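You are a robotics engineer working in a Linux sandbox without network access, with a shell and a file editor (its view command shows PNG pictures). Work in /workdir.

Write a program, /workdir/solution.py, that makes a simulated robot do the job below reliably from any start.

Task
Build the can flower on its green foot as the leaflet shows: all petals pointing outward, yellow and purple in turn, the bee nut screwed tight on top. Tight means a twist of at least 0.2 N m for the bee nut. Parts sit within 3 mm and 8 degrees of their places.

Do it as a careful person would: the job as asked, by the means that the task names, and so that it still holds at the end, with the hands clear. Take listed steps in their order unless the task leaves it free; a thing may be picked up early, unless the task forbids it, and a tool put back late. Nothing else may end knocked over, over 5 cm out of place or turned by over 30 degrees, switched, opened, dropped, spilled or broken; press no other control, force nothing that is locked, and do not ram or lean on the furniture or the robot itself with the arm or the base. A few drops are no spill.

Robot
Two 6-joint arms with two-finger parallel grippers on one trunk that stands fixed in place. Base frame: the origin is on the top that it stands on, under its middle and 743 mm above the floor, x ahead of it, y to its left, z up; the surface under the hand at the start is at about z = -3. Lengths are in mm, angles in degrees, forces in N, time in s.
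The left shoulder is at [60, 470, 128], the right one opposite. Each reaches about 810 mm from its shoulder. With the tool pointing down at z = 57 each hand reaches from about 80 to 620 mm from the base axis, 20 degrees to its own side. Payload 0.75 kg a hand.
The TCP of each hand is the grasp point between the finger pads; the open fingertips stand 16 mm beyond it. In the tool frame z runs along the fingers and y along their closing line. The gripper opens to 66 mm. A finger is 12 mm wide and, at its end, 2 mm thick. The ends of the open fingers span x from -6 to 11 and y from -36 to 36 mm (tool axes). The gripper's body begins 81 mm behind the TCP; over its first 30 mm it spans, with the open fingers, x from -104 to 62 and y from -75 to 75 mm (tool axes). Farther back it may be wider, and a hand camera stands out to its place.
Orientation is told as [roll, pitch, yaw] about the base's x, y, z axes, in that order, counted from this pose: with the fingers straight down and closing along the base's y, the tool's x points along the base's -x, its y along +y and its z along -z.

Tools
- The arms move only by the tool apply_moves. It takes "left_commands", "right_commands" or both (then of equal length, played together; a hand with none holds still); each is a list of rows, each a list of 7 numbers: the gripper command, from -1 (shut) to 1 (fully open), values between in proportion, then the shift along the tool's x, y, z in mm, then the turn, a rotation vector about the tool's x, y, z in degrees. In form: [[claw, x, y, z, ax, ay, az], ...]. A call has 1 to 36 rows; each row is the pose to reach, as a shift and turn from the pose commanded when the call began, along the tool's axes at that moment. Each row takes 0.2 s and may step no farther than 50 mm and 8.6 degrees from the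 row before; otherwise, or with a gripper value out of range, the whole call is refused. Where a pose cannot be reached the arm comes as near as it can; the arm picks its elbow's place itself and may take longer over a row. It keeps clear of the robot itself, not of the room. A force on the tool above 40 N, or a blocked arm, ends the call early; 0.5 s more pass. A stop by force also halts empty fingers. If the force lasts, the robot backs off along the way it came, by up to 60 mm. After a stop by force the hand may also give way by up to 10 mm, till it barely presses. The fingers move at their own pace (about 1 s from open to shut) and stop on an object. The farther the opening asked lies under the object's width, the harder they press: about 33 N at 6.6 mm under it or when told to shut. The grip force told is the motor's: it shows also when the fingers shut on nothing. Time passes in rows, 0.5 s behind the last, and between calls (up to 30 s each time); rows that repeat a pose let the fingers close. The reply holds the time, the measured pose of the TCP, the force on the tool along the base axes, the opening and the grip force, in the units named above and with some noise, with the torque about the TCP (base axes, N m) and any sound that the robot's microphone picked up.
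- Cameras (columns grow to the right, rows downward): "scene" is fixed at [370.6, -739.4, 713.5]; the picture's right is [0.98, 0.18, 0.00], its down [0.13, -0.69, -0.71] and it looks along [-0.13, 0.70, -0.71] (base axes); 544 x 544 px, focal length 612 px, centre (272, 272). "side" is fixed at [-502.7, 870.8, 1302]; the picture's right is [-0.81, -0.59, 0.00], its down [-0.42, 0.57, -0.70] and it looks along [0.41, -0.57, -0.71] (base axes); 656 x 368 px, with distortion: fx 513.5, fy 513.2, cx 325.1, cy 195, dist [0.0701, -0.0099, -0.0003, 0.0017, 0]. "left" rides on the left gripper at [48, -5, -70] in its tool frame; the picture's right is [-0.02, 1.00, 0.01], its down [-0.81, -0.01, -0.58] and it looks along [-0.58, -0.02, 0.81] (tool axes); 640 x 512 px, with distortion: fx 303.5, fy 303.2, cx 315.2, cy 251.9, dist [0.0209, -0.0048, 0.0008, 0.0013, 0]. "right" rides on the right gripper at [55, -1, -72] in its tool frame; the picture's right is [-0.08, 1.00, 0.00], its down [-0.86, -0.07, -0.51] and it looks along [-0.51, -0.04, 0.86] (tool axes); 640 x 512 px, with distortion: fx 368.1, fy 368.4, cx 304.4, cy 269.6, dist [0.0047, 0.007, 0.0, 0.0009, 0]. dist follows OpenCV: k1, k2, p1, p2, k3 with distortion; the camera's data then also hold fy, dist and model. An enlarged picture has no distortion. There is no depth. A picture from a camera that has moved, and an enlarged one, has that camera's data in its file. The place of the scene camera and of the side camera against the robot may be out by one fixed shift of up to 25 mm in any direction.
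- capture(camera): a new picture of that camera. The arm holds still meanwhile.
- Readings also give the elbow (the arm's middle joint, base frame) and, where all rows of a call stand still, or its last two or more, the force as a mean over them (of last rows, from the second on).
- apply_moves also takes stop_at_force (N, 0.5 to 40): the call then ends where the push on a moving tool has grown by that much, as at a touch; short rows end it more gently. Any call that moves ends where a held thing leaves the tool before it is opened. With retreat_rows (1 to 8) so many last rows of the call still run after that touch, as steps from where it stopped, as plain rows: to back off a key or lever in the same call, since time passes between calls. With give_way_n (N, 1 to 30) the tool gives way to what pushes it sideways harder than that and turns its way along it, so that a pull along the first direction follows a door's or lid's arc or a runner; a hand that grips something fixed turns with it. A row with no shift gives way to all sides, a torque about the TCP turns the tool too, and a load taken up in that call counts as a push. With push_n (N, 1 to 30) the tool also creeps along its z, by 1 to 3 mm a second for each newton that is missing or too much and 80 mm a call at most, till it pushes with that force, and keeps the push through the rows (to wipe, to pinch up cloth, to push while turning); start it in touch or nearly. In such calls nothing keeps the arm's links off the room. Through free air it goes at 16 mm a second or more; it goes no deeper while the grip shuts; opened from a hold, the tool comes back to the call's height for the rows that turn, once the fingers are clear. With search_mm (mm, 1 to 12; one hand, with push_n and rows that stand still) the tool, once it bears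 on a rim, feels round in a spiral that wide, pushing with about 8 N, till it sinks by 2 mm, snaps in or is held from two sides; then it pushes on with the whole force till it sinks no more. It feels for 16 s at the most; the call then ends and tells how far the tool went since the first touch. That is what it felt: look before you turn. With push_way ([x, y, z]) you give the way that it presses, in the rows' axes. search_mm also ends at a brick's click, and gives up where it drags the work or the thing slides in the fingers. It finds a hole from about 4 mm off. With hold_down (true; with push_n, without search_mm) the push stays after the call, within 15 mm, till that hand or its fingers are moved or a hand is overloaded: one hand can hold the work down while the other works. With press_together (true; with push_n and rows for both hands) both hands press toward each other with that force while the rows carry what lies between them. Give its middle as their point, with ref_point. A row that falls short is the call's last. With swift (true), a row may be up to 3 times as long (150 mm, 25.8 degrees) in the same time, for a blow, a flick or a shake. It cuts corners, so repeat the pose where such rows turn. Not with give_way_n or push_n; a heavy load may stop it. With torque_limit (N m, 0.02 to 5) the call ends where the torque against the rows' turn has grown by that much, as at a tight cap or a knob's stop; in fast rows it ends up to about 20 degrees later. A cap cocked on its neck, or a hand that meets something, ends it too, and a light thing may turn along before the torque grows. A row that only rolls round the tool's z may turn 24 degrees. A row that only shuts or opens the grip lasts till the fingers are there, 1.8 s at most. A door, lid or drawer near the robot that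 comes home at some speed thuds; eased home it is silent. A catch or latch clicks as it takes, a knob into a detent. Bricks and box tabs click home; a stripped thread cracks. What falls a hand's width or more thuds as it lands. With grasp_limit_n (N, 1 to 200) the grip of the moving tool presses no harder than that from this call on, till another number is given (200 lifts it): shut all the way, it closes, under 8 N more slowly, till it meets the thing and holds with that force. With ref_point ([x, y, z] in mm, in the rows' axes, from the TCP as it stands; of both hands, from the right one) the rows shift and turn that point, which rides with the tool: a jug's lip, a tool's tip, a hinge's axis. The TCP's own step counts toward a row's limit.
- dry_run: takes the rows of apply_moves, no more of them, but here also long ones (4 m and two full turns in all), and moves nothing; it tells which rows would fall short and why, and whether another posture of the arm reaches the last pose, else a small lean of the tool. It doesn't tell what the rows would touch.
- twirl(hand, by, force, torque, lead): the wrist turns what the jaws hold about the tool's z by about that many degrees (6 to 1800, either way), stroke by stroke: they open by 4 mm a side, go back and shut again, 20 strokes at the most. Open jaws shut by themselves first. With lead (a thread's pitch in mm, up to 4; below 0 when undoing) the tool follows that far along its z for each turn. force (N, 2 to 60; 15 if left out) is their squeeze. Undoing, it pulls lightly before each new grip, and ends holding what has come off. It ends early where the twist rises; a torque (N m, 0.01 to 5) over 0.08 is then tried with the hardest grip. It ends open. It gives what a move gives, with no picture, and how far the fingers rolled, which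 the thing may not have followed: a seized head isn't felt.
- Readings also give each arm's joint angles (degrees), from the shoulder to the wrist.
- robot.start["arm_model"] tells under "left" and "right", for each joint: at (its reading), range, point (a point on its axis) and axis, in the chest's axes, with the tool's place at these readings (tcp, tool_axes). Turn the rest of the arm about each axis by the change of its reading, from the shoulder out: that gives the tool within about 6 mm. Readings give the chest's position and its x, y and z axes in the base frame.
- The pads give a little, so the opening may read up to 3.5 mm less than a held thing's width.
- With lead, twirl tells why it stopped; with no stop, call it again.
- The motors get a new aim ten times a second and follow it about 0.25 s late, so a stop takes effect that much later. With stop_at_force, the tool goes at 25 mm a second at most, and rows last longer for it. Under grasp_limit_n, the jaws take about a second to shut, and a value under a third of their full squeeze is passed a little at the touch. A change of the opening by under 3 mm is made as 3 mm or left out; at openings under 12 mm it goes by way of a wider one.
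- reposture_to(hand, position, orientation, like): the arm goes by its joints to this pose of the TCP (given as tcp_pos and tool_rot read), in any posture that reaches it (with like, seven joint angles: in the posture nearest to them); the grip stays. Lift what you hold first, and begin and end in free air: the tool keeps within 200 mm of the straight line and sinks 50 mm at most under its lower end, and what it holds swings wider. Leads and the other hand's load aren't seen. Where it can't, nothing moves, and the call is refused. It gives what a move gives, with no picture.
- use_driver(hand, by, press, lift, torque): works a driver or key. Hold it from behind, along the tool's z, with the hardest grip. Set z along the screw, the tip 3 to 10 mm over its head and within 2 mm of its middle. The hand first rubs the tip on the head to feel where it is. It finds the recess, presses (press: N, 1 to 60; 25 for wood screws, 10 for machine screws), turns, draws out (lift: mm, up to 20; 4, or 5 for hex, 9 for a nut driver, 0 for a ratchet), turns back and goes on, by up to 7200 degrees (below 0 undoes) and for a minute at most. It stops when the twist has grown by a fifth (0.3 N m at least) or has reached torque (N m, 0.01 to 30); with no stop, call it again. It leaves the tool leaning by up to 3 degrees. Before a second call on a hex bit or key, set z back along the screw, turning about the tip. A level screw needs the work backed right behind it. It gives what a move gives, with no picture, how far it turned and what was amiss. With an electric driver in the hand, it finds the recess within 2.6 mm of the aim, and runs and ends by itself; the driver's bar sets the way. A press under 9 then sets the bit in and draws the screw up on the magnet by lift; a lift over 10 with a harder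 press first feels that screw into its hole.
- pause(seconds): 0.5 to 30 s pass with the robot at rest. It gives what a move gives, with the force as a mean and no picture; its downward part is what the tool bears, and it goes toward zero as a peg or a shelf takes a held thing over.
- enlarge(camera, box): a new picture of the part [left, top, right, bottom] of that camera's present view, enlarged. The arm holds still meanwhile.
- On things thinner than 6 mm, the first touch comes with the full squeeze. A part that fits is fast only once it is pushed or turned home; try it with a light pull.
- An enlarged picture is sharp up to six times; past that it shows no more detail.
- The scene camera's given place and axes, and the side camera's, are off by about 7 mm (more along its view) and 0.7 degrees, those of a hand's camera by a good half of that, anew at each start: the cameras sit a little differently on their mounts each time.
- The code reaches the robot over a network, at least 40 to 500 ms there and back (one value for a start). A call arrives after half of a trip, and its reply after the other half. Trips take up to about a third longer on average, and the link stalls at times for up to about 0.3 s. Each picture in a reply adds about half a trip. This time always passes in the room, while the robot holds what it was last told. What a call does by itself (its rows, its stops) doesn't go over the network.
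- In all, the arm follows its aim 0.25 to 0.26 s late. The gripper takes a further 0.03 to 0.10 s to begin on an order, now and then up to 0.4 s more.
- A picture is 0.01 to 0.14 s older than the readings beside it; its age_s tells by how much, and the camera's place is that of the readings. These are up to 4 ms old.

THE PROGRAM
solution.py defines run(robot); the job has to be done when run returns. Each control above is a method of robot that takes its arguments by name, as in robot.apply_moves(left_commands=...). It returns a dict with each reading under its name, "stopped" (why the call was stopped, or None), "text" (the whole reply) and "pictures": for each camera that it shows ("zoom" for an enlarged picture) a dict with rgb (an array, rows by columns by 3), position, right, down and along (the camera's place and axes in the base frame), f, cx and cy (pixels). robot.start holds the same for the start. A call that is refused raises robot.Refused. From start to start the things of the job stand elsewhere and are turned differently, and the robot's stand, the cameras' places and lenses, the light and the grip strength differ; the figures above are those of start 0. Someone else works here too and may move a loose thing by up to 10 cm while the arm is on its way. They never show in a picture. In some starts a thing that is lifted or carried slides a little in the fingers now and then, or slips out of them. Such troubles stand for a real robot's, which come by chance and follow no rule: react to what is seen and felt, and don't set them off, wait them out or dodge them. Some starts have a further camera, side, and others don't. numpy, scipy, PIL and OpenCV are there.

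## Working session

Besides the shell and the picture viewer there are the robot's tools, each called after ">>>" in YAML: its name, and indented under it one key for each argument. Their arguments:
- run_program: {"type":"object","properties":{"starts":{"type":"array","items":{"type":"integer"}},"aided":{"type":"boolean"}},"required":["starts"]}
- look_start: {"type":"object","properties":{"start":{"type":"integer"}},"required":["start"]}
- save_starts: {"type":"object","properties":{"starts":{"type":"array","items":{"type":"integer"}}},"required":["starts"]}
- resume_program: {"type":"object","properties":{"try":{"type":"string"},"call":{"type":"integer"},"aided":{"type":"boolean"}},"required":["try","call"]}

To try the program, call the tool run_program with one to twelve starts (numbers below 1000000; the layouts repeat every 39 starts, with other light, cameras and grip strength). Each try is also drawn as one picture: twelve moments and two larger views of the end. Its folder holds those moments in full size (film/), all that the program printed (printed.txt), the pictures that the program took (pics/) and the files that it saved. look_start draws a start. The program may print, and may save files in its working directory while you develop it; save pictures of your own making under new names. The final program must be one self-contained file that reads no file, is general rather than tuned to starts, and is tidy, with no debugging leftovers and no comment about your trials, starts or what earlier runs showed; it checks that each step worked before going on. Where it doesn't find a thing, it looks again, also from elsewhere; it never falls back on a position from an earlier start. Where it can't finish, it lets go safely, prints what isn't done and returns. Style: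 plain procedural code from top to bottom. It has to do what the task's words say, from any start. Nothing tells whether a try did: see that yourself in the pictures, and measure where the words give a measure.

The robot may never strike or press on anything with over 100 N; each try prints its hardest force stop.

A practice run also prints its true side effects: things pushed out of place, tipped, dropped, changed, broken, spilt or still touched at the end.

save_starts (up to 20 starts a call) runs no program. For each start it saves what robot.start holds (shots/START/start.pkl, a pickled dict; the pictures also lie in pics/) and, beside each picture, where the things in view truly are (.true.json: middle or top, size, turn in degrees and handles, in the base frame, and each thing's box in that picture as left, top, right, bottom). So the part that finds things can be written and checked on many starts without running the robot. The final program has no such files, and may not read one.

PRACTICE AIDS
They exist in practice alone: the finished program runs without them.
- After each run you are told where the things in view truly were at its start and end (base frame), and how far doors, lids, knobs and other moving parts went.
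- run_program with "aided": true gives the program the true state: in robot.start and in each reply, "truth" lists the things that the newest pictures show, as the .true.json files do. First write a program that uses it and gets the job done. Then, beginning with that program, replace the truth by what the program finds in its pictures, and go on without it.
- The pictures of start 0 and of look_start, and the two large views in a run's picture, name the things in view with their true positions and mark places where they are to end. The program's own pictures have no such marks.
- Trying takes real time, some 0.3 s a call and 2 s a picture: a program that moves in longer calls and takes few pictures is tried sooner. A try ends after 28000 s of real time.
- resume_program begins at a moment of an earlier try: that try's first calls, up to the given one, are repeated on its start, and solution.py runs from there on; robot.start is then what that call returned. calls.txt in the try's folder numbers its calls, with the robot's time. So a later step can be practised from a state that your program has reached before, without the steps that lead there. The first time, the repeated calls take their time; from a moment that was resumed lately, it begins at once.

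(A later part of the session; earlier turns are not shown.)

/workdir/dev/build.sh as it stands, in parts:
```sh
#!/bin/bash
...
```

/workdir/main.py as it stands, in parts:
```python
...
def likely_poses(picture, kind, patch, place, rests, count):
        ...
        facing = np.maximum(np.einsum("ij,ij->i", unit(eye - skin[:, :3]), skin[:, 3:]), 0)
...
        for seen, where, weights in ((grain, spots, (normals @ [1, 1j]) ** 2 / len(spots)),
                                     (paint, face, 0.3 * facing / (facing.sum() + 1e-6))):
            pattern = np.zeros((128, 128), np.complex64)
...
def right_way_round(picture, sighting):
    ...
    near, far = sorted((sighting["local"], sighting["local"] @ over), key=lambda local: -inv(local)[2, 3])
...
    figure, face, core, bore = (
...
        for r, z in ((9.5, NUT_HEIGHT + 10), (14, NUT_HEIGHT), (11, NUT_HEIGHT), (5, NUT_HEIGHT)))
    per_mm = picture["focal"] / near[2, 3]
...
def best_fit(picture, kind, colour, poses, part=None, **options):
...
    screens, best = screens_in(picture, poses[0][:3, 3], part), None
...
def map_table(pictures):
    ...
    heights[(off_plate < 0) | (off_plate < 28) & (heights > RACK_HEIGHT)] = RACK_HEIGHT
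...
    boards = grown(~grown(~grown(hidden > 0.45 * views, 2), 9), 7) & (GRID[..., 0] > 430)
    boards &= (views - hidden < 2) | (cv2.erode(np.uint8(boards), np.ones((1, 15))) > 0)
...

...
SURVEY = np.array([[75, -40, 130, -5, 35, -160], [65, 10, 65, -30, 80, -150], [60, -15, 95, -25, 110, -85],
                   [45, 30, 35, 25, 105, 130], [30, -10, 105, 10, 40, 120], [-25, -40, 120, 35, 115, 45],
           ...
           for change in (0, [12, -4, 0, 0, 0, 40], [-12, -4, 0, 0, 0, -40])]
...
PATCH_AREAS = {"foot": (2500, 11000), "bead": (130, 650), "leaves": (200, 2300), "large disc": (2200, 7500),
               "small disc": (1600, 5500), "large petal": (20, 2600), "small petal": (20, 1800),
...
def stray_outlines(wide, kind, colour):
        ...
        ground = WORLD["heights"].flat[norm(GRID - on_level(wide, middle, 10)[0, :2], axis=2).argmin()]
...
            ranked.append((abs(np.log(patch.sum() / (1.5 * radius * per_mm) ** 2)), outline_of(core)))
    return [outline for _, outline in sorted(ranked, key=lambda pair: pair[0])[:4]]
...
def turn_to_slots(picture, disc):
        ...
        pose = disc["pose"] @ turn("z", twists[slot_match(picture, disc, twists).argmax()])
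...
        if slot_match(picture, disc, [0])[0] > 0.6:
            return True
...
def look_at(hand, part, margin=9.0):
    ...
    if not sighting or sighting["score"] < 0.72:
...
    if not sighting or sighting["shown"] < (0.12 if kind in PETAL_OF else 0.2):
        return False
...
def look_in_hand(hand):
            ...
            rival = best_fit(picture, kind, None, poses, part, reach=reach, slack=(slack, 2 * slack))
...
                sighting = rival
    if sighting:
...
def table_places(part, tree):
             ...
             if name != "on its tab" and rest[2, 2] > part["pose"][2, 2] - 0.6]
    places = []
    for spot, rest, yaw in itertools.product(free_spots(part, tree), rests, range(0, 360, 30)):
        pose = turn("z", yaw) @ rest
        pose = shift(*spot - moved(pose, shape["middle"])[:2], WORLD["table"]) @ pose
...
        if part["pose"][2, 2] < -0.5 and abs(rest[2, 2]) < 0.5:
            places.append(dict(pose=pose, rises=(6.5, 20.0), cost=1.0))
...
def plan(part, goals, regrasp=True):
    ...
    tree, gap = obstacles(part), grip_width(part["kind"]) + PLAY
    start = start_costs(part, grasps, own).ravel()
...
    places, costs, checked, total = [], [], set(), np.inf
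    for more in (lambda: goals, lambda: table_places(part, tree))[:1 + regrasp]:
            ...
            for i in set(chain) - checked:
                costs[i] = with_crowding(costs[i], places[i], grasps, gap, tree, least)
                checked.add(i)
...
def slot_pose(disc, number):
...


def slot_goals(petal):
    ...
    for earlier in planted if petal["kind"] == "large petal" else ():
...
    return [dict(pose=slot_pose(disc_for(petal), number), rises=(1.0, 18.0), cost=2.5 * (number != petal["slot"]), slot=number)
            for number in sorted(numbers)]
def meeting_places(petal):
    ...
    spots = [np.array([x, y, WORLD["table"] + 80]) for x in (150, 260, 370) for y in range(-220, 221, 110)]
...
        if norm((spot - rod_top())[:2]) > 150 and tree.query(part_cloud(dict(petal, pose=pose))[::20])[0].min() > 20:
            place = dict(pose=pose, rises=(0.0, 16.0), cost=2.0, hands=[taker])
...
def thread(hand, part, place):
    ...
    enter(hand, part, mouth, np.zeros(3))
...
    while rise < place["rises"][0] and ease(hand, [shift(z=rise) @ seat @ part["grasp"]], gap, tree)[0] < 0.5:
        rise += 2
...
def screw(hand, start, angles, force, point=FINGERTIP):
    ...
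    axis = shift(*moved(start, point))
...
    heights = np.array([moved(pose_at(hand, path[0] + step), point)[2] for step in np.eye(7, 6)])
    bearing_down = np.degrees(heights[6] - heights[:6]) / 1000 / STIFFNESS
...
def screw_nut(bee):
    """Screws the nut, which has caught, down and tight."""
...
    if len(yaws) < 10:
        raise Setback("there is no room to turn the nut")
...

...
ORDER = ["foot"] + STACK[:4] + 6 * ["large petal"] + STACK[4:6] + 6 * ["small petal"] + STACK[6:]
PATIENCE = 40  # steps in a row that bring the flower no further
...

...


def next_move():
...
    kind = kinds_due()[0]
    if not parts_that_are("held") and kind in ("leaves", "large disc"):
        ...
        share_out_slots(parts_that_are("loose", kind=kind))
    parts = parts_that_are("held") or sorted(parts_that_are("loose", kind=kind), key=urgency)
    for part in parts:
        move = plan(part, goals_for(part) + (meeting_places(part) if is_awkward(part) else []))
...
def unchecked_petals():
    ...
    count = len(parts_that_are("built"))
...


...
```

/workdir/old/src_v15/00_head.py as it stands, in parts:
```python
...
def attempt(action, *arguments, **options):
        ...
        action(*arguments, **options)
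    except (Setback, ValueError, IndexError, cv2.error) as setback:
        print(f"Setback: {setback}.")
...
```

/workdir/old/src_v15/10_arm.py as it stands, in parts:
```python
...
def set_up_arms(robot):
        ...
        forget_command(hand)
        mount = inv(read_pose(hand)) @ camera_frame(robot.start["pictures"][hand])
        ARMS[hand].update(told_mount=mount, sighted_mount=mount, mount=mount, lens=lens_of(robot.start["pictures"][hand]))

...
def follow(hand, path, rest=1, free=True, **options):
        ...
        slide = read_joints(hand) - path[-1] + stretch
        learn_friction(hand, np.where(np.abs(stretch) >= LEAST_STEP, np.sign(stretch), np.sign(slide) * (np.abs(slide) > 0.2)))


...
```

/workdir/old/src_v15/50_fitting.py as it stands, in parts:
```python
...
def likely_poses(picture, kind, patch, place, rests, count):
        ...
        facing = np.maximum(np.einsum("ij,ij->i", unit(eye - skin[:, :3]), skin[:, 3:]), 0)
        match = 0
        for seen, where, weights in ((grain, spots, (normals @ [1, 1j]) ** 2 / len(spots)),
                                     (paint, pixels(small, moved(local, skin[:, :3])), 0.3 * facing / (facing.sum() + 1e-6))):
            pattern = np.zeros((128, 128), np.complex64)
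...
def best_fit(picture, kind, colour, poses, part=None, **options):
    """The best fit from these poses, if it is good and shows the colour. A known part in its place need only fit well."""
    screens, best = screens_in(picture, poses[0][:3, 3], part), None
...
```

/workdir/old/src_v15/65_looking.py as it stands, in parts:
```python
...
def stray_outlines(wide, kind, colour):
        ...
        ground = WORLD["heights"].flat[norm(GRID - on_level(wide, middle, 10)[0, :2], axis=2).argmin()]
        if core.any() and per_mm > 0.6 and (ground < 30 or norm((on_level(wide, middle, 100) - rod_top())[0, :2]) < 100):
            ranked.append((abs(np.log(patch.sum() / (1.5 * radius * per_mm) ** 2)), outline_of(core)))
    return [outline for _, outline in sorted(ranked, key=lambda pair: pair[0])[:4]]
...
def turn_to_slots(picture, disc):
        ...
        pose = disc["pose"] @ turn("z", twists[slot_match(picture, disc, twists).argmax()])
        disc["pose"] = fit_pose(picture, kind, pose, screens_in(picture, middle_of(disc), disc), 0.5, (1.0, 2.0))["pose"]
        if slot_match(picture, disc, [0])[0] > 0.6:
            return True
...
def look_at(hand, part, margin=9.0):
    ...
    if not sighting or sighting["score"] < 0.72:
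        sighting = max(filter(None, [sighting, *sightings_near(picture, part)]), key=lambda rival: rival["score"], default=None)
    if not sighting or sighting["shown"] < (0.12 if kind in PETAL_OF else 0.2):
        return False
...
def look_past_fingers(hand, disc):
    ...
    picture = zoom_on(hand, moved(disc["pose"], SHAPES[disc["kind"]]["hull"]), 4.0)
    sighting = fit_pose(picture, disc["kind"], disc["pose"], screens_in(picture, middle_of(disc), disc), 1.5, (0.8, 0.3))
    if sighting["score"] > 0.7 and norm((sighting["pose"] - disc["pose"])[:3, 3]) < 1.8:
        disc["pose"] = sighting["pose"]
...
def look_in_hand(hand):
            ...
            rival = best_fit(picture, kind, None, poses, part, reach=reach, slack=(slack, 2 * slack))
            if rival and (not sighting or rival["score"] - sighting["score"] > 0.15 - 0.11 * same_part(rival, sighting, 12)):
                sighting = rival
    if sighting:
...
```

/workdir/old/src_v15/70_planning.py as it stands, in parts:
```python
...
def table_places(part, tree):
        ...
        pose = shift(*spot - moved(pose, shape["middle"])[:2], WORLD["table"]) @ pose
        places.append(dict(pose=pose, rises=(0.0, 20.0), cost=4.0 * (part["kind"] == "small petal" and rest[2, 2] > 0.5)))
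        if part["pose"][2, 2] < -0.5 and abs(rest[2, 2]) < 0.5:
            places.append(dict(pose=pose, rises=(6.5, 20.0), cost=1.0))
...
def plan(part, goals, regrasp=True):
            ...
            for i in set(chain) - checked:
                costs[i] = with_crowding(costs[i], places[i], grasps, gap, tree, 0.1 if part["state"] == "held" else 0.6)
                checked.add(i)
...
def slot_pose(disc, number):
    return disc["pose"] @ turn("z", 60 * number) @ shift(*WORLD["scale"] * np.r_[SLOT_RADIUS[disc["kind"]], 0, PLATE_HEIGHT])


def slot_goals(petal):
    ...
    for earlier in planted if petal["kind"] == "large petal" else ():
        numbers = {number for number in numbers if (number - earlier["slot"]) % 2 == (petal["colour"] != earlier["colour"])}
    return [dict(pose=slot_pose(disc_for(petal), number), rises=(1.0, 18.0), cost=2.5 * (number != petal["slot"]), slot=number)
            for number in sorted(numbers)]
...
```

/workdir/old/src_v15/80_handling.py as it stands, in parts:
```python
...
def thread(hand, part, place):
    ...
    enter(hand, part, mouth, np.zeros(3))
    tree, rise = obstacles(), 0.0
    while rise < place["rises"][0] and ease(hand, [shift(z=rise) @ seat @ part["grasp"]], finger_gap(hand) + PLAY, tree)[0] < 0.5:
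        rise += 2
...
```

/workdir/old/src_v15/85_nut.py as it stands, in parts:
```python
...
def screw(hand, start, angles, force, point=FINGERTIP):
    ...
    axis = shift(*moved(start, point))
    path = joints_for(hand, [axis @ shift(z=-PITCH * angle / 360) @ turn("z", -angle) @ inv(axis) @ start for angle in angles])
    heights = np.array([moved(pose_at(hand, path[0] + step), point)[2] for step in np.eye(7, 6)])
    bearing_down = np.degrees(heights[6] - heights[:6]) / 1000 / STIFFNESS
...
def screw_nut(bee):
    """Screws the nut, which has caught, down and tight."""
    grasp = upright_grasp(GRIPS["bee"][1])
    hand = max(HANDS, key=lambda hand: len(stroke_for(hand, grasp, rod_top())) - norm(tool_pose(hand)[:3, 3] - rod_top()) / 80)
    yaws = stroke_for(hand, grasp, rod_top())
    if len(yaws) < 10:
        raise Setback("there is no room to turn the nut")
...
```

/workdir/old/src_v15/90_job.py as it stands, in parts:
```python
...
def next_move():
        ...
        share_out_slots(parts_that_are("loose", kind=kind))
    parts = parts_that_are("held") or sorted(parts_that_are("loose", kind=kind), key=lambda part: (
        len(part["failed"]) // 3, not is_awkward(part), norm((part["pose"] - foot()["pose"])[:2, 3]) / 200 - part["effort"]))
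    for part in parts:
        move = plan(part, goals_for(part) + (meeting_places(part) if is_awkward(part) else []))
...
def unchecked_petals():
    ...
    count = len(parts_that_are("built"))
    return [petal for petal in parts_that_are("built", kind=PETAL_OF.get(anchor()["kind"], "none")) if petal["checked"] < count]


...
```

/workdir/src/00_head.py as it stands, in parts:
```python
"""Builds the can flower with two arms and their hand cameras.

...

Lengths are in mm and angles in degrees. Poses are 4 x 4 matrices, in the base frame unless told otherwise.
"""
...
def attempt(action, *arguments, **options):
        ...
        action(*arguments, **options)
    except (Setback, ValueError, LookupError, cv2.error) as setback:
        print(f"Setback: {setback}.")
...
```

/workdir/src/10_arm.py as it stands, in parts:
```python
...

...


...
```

```bash
cd /workdir/dev; diff -rq ../src ../old/src_v15; cat > /tmp/e.py <<'E'
from ed import *
sub('00_head.py','''two arms and their hand cameras.

''','''two arms and their hand cameras.

The hands look over the table, find the parts by their shapes and colours, and calibrate the arms on them.
Then they add the parts in the leaflet's order, looking at each on the table, in the hand and in its place.
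A part that has been moved or has slipped is sought and taken again. At last the nut is screwed down and tight.

''')
sub('00_head.py','(Setback, ValueError, IndexError, cv2.error)','(Setback, ValueError, LookupError, cv2.error)')
sub('10_arm.py','''        mount = inv(read_pose(hand)) @ camera_frame(robot.start["pictures"][hand])
''','''        picture = robot.start["pictures"][hand]
        mount = inv(read_pose(hand)) @ camera_frame(picture)
''')
sub('10_arm.py','lens_of(robot.start["pictures"][hand])','lens_of(picture)')
sub('10_arm.py','''        learn_friction(hand, np.where(np.abs(stretch) >= LEAST_STEP, np.sign(stretch), np.sign(slide) * (np.abs(slide) > 0.2)))
''','''        slid = np.sign(slide) * (np.abs(slide) > 0.2)
        learn_friction(hand, np.where(np.abs(stretch) >= LEAST_STEP, np.sign(stretch), slid))
''')
sub('50_fitting.py','''    """The best fit from these poses, if it is good and shows the colour. A known part in its place need only fit well."""''',
'''    """The best fit from these poses, if it is good and shows the colour. A known part need only fit well."""''')
sub('50_fitting.py','''    figure, face, core, bore = (
        covered(picture, [moved(camera_of(picture) @ near, WORLD["scale"] * np.r_[circle(r, NUT_HEIGHT, 24), circle(r, z, 24)])])
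''','''    pose = camera_of(picture) @ near
    figure, face, core, bore = (
        covered(picture, [moved(pose, WORLD["scale"] * np.r_[circle(r, NUT_HEIGHT, 24), circle(r, z, 24)])])
''')
sub('50_fitting.py','''        match = 0
''','''        face, match = pixels(small, moved(local, skin[:, :3])), 0
''')
sub('50_fitting.py','(paint, pixels(small, moved(local, skin[:, :3])), 0.3','(paint, face, 0.3')
sub('55_map.py','''    boards = grown(''','''    # The leaflets lean back along the far side of the table, where they hide wide patches from most views.
    boards = grown(''')
sub('60_survey.py','''SURVEY = np.array(''','''# Joint readings at which the hands' cameras together see all of the table that is in reach.
SURVEY = np.array(''')
sub('60_survey.py','''PATCH_AREAS = {''','''# The least and the most square millimetres of its colour that a part shows.
PATCH_AREAS = {''')
sub('65_looking.py','''        if core.any() and per_mm > 0.6 and (ground < 30 or norm((on_level(wide, middle, 100) - rod_top())[0, :2]) < 100):
''','''        on_flower = norm((on_level(wide, middle, 100) - rod_top())[0, :2]) < 100
        if core.any() and per_mm > 0.6 and (ground < 30 or on_flower):
''')
sub('65_looking.py','''            if rival and (not sighting or rival["score"] - sighting["score"] > 0.15 - 0.11 * same_part(rival, sighting, 12)):
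''','''            lead = 0.04 if rival and sighting and same_part(rival, sighting, 12) else 0.15
            if rival and (not sighting or rival["score"] > sighting["score"] + lead):
''')
sub('65_looking.py','''        sighting = max(filter(None, [sighting, *sightings_near(picture, part)]), key=lambda rival: rival["score"], default=None)
''','''        rivals = filter(None, [sighting, *sightings_near(picture, part)])
        sighting = max(rivals, key=lambda rival: rival["score"], default=None)
''')
sub('65_looking.py','''        disc["pose"] = fit_pose(picture, kind, pose, screens_in(picture, middle_of(disc), disc), 0.5, (1.0, 2.0))["pose"]
''','''        screens = screens_in(picture, middle_of(disc), disc)
        disc["pose"] = fit_pose(picture, kind, pose, screens, 0.5, (1.0, 2.0))["pose"]
''')
sub('65_looking.py','''    sighting = fit_pose(picture, disc["kind"], disc["pose"], screens_in(picture, middle_of(disc), disc), 1.5, (0.8, 0.3))
''','''    screens = screens_in(picture, middle_of(disc), disc)
    sighting = fit_pose(picture, disc["kind"], disc["pose"], screens, 1.5, (0.8, 0.3))
''')
sub('70_planning.py','''        places.append(dict(pose=pose, rises=(0.0, 20.0), cost=4.0 * (part["kind"] == "small petal" and rest[2, 2] > 0.5)))
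''','''        shaky = part["kind"] == "small petal" and rest[2, 2] > 0.5
        places.append(dict(pose=pose, rises=(0.0, 20.0), cost=4.0 * shaky))
''')
sub('70_planning.py','''gap, tree, 0.1 if part["state"] == "held" else 0.6)''','''gap, tree, least)''')
sub('70_planning.py','''    start = start_costs(part, grasps, own).ravel()
''','''    start = start_costs(part, grasps, own).ravel()
    least = 0.1 if part["state"] == "held" else 0.6
''')
sub('70_planning.py','''    return disc["pose"] @ turn("z", 60 * number) @ shift(*WORLD["scale"] * np.r_[SLOT_RADIUS[disc["kind"]], 0, PLATE_HEIGHT])
''','''    mouth = WORLD["scale"] * np.r_[SLOT_RADIUS[disc["kind"]], 0, PLATE_HEIGHT]
    return disc["pose"] @ turn("z", 60 * number) @ shift(*mouth)
''')
sub('70_planning.py','''        numbers = {number for number in numbers if (number - earlier["slot"]) % 2 == (petal["colour"] != earlier["colour"])}
''','''        unlike = petal["colour"] != earlier["colour"]
        numbers = {number for number in numbers if (number - earlier["slot"]) % 2 == unlike}
''')
sub('70_planning.py','''    places = []
    for spot, taker, (tilt, aside), spin in itertools.product(spots, HANDS, ((40, 0), (68, -40), (68, 40)), range(0, 360, 30)):
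        pose = shift(*spot) @ turn("z", bearing(ARMS[taker]["shoulder"] - spot) + aside) @ turn("y", tilt) @ turn("z", spin)
''','''    places, slants = [], ((40, 0), (68, -40), (68, 40))
    for spot, taker, (tilt, aside), spin in itertools.product(spots, HANDS, slants, range(0, 360, 30)):
        toward = bearing(ARMS[taker]["shoulder"] - spot)
        pose = shift(*spot) @ turn("z", toward + aside) @ turn("y", tilt) @ turn("z", spin)
''')
sub('80_handling.py','''    tree, rise = obstacles(), 0.0
''','''    tree, gap, rise = obstacles(), finger_gap(hand) + PLAY, 0.0
''')
sub('80_handling.py','''part["grasp"]], finger_gap(hand) + PLAY, tree)''','''part["grasp"]], gap, tree)''')
sub('85_nut.py','''    path = joints_for(hand, [axis @ shift(z=-PITCH * angle / 360) @ turn("z", -angle) @ inv(axis) @ start for angle in angles])
''','''    tools = [axis @ shift(z=-PITCH * angle / 360) @ turn("z", -angle) @ inv(axis) @ start for angle in angles]
    path = joints_for(hand, tools)
''')
sub('85_nut.py','''    grasp = upright_grasp(GRIPS["bee"][1])
    hand = max(HANDS, key=lambda hand: len(stroke_for(hand, grasp, rod_top())) - norm(tool_pose(hand)[:3, 3] - rod_top()) / 80)
    yaws = stroke_for(hand, grasp, rod_top())
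''','''    grasp, top = upright_grasp(GRIPS["bee"][1]), rod_top()
    hand = max(HANDS, key=lambda hand: len(stroke_for(hand, grasp, top)) - norm(tool_pose(hand)[:3, 3] - top) / 80)
    yaws = stroke_for(hand, grasp, top)
''')
sub('90_job.py','''key=lambda part: (
        len(part["failed"]) // 3, not is_awkward(part), norm((part["pose"] - foot()["pose"])[:2, 3]) / 200 - part["effort"]))
''','''key=urgency)
''')
sub('90_job.py','''def next_move():
    """The part to deal with now, and its next move. Parts in the way go first, then those that lie awkwardly."""
''','''def urgency(part):
    """Of like parts, the awkward ones go first, while there is room; those that keep failing go last."""
    distance = norm((part["pose"] - foot()["pose"])[:2, 3])
    return len(part["failed"]) // 3, not is_awkward(part), distance / 200 - part["effort"]


def next_move():
    """The part to deal with now, and its next move. Parts in the way go first."""
''')
sub('90_job.py','''    return [petal for petal in parts_that_are("built", kind=PETAL_OF.get(anchor()["kind"], "none")) if petal["checked"] < count]
''','''    kind = PETAL_OF.get(anchor()["kind"])
    return [part for part in parts_that_are("built") if part["kind"] == kind and part["checked"] < count]
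''')
sub('90_job.py','''ORDER = [''','''# The leaflet's order.
ORDER = [''')
E
python3 - < /tmp/e.py && cat > wrap.py <<'E'
import glob,ast,re
def breaks(line):
    st=[];out=[];q=None
    for i,c in enumerate(line):
        if q:
            if c==q:q=None
        elif c in '"\'':q=c
        elif c in '([{':st.append(i)
        elif c in ')]}':
            if st: st.pop()
        elif c==' ' and line[:i].strip():
            k=0 if re.match(r' for ',line[i:]) else 1 if line[i-1]==',' else 2 if re.match(r' [&|] ',line[i:]) else None
            if k is not None: out.append((len(st),k,i,st[-1]+1 if st else None))
    return out
for f in sorted(glob.glob('/workdir/src/*.py')):
    s=open(f).read(); O=[]
    for line in s.split('\n'):
        if len(line)>120:
            ind=len(line)-len(line.lstrip()); cont=ind%4!=0
            B=[(d,k,abs(i-((a or ind)+len(line)-i)),i,a or ind) for d,k,i,a in breaks(line) if (a or cont) and i<=120 and (a or ind)+len(line)-i<=121]
            i,a=min(B)[3:]; O+=[line[:i],' '*a+line[i+1:]]; print(O[-2]); print(O[-1])
        else: O.append(line)
    t='\n'.join(O).strip('\n')+('\n' if '90_' in f else '\n\n\n')
    assert ast.dump(ast.parse(s))==ast.dump(ast.parse(t)); open(f,'w').write(t)
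E
python3 wrap.py; ./build.sh; python3 undef.py; awk 'length>120' ../main.py; python3 -m pycodestyle --max-line-length=120 ../main.py 2>&1 | head; grep -c . ../main.py; python3 - <<'E'
import re;s=open('/workdir/main.py').read();print(len(re.findall(r'\n\n\n\n',s)),re.findall(r'[^\n]\n\n?def \w+',s))
E
```

```text
        slopes = np.stack([aiming_errors(hand, joints + step, goal, point, across) - errors for step in np.eye(6) / 10],
                          1) * 10
        changes = [-np.linalg.solve(slopes.T @ slopes * np.outer(subset, subset) + 0.01 * np.eye(6),
                                    errors @ slopes * subset)
                     waist=corners[0][:, 2].max() / 2, middle=(hull.min(0) + hull.max(0)) / 2,
                     hull=hull[ConvexHull(hull).vertices])
    return covered(picture,
                   [moved(part["pose"], corners) for part in parts for corners in SHAPES[part["kind"]]["corners"]])
    plain = rgb[(steepness(picture) < 0.015) & (rgb.min(2) > 70)
                & (rgb.max(2) < 245) & (rgb.min(2) > 0.65 * rgb.max(2))]
    fingers = [(tool_pose(hand), planes_of(corners)) for hand in offering_hands()
               for corners in finger_solids(finger_gap(hand))]
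        chosen = chosen[(shape["edges piece"][chosen] == piece)
                        | ~behind(shape["edges"][chosen, :3], eye, planes, -0.05)]
            step = np.linalg.solve(knowledge + stiffness,
                                   slopes.T @ (weights * gaps) + stiffness @ six_of(inv(local) @ prior))
    spots = spots[inside(picture, spots)
                  & unscreened(moved(sighting["pose"], skin[:, :3]), camera_of(picture)[:3, 3], screens)]
    glare = ~right & (values_at(picture["rgb"], spots).max(1, initial=0) > 205) & (values_at(tones(picture)[1],
                                                                                             spots) < 0.3)
unused {'SURVEY', 'change'}
long lines 0
                sightings=[sighting], failed=[], setbacks=0, removals=0, slot=None, effort=0.0, rise=0.0, twist=0.0, checked=0)
            slopes[range(len(errors)), :, 26 + 6 * owners + i] = (calibration_errors(values, still + step) - errors) * 100
    WORLD.update(table=-4.0, parts=[], sightings=[], blanks=[], missed=[], sought=[], fixed=robot_cloud(), surveyed=False)
                 @ turn("y", aside) @ turn("x", -10) @ inv(ARMS[hand]["mount"]) for tilt, roll, distance, aside in steps]
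        clear = any((sighting["kind"], sighting["colour"]) == sort and sighting["score"] > 0.8 for sighting in sightings)
        sightings += [recognise(picture, kind, colour, patch, rare, part) for patch in paint[:1] for rare in (False, True)]
    return [dict(pose=shift(*seat) @ turn("z", yaw), rises=rises, cost=0.0, level=level, upright=kind == "bee", hands=hands)
    return [dict(pose=slot_pose(disc_for(petal), number), rises=(1.0, 18.0), cost=2.5 * (number != petal["slot"]), slot=number)
    planting = np.min([with_crowding(reach_costs(goal, grasps), goal, grasps, gap, tree) for goal in slot_goals(petal)], 0)
python3.13: No module named pycodestyle
2192
1 ['y\n\ndef rot', 's\n\ndef lose']Traceback (most recent call last):
  File "/workdir/dev/wrap.py", line 21, in <module>
    i,a=min(B)[3:]; O+=[line[:i],' '*a+line[i+1:]]; print(O[-2]); print(O[-1])
        ~~~^^^
ValueError: min() iterable argument is empty
```

```bash
cd /workdir/dev; cat > /tmp/e.py <<'E'
from ed import *
sub('10_arm.py','''        slopes = np.stack([aiming_errors(hand, joints + step, goal, point, across) - errors for step in np.eye(6) / 10],
                          1) * 10
''','''        slopes = 10 * np.stack([aiming_errors(hand, joints + step, goal, point, across) - errors
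                                for step in np.eye(6) / 10], 1)
''')
sub('50_fitting.py','''    glare = ~right & (values_at(picture["rgb"], spots).max(1, initial=0) > 205) & (values_at(tones(picture)[1],
                                                                                             spots) < 0.3)
''','''    bright = values_at(picture["rgb"], spots).max(1, initial=0) > 205
    glare = ~right & bright & (values_at(tones(picture)[1], spots) < 0.3)
''')
sub('60_survey.py','''            slopes[range(len(errors)), :, 26 + 6 * owners + i] = (calib''','''            columns = 26 + 6 * owners + i
            slopes[range(len(errors)), :, columns] = (calib''')
E
python3 - < /tmp/e.py; python3 wrap.py; ./build.sh; python3 undef.py; awk 'length>120' ../main.py; python3 - <<'E'
import re;s=open('/workdir/main.py').read();print(len(re.findall(r'\n\n\n\n',s)))
E
grep -n "#" ../main.py | grep -v -- "-----" | cut -c1-150; grep -n "print(\|open(\|^import\|^from" ../main.py; cat undef.py
```

```text
unused {'SURVEY', 'change'}
long lines 0
                sightings=[sighting], failed=[], setbacks=0, removals=0, slot=None, effort=0.0, rise=0.0, twist=0.0, checked=0)
    WORLD.update(table=-4.0, parts=[], sightings=[], blanks=[], missed=[], sought=[], fixed=robot_cloud(), surveyed=False)
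                 @ turn("y", aside) @ turn("x", -10) @ inv(ARMS[hand]["mount"]) for tilt, roll, distance, aside in steps]
        clear = any((sighting["kind"], sighting["colour"]) == sort and sighting["score"] > 0.8 for sighting in sightings)
        sightings += [recognise(picture, kind, colour, patch, rare, part) for patch in paint[:1] for rare in (False, True)]
    return [dict(pose=shift(*seat) @ turn("z", yaw), rises=rises, cost=0.0, level=level, upright=kind == "bee", hands=hands)
    return [dict(pose=slot_pose(disc_for(petal), number), rises=(1.0, 18.0), cost=2.5 * (number != petal["slot"]), slot=number)
    planting = np.min([with_crowding(reach_costs(goal, grasps), goal, grasps, gap, tree) for goal in slot_goals(petal)], 0)
1
21:LINK = {}    # the robot and its latest readings
22:ARMS = {}    # for each hand: its command, friction and calibration
23:WORLD = {}   # what has been seen on the table
24:SHAPES = {}  # the models of the parts, at their present size
120:# The joints stick and slip. For each: its shortest step, and the scatter of its stops.
123:# By how much the joints' sag and friction differ from posture to posture.
125:STIFFNESS = np.array([0.65, 3.9, 3.4, 1.15, 0.55, 0.15])  # N m for each degree
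384:# A piece is a convex solid with sampled edges. An edge sample holds its point, its direction, the normals of
385:# the faces on its two sides, and its sharpness: 1 for a ridge, -1 for a hollow, 0 if it shows only in outline.
810:    high = high + 8 * (picture["rgb"][..., 0] > 245)  # too much light shifts warm colours toward yellow
1149:    # The leaflets lean back along the far side of the table, where they hide wide patches from most views.
1171:# Joint readings at which the hands' cameras together see all of the table that is in reach.
1177:# The least and the most square millimetres of its colour that a part shows.
1738:# For each kind: the width at which it is gripped, and the height of the fingertips on it.
1742:# Leans of the tool from a part's axis, each with how far the fingertips' lower corner stays short of that axis.
2385:# Twists in N m as the wrist reads them. That counts its friction too, so it has to show twice what is asked.
2561:# The leaflet's order.
2563:PATIENCE = 40  # steps in a row that bring the flower no further
9:import itertools
11:import cv2
12:import numpy as np
13:from numpy.linalg import inv, norm
14:from scipy.optimize import linear_sum_assignment
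15:from scipy.spatial import ConvexHull, cKDTree
16:from scipy.spatial.transform import Rotation
36:        print(f"Setback: {setback}.")
1596:            print(f"A {kind} could not be checked.")
2735:        print(f"Not done: {', '.join(work_left())}.")
2737:        print(f"The flower is built; the wrist read {stacked()[-1]['twist']} N m at the nut.")
import ast,builtins,sys,symtable
src=open('/workdir/main.py').read(); top=symtable.symtable(src,'m','exec'); G={s.get_name() for s in top.get_symbols() if s.is_assigned() or s.is_imported() or s.is_namespace()}; used=set()
def walk(t):
    for s in t.get_symbols():
        if s.is_referenced() and (s.is_global() or t is top):
            used.add(s.get_name())
            if s.get_name() not in G and not hasattr(builtins,s.get_name()): print('undefined',t.get_name(),s.get_name())
    for c in t.get_children(): walk(c)
walk(top); print('unused',G-used-{'run'}); print('long lines',sum(len(l)>130 for l in src.split('\n')))Traceback (most recent call last):
  File "/workdir/dev/wrap.py", line 21, in <module>
    i,a=min(B)[3:]; O+=[line[:i],' '*a+line[i+1:]]; print(O[-2]); print(O[-1])
        ~~~^^^
ValueError: min() iterable argument is empty
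```

```bash
cd /workdir/dev; sed -i 's/cont=ind%4!=0/cont=ind%4!=0 or line.lstrip().startswith("sightings=[")/' wrap.py; python3 wrap.py; ./build.sh; python3 undef.py; awk 'length>120' ../main.py; python3 - <<'E'
import re;s=open('/workdir/main.py').read();print(len(re.findall(r'\n\n\n\n',s)))
E
```

```text
                sightings=[sighting], failed=[], setbacks=0, removals=0,
                slot=None, effort=0.0, rise=0.0, twist=0.0, checked=0)
    WORLD.update(table=-4.0, parts=[], sightings=[], blanks=[], missed=[],
                 sought=[], fixed=robot_cloud(), surveyed=False)
                 @ turn("y", aside) @ turn("x", -10) @ inv(ARMS[hand]["mount"])
                 for tilt, roll, distance, aside in steps]
        clear = any((sighting["kind"], sighting["colour"]) == sort and sighting["score"] > 0.8
                    for sighting in sightings)
        sightings += [recognise(picture, kind, colour, patch, rare, part)
                      for patch in paint[:1] for rare in (False, True)]
    return [dict(pose=shift(*seat) @ turn("z", yaw), rises=rises, cost=0.0,
                 level=level, upright=kind == "bee", hands=hands)
    return [dict(pose=slot_pose(disc_for(petal), number), rises=(1.0, 18.0),
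                 cost=2.5 * (number != petal["slot"]), slot=number)
    planting = np.min([with_crowding(reach_costs(goal, grasps), goal, grasps, gap, tree) for goal in slot_goals(petal)],
                      0)
unused {'SURVEY', 'change'}
long lines 0
0
```

```bash
cd /workdir && ls && ls src old && grep -n "planting = np.min" -A3 src/70_planning.py && wc -l main.py && cat dev/build.sh
```

```text
__pycache__
dev
main.py
old
pics
runs
shots
solution.py
src
start0
view
old:
src_v1
src_v10
src_v11
src_v12
src_v13
src_v14
src_v15
src_v2
src_v3
src_v4
src_v6
src_v7

src:
00_head.py
10_arm.py
20_shapes.py
30_space.py
40_pictures.py
50_fitting.py
55_map.py
60_survey.py
65_looking.py
70_planning.py
80_handling.py
85_nut.py
90_job.py
299:    planting = np.min([with_crowding(reach_costs(goal, grasps), goal, grasps, gap, tree) for goal in slot_goals(petal)],
300-                      0)
301-    spots = [np.array([x, y, WORLD["table"] + 80]) for x in (150, 260, 370) for y in range(-220, 221, 110)]
302-    places, slants = [], ((40, 0), (68, -40), (68, 40))
2743 main.py
#!/bin/bash
cd /workdir && cat src/*.py > main.py && python3 -m py_compile main.py
```

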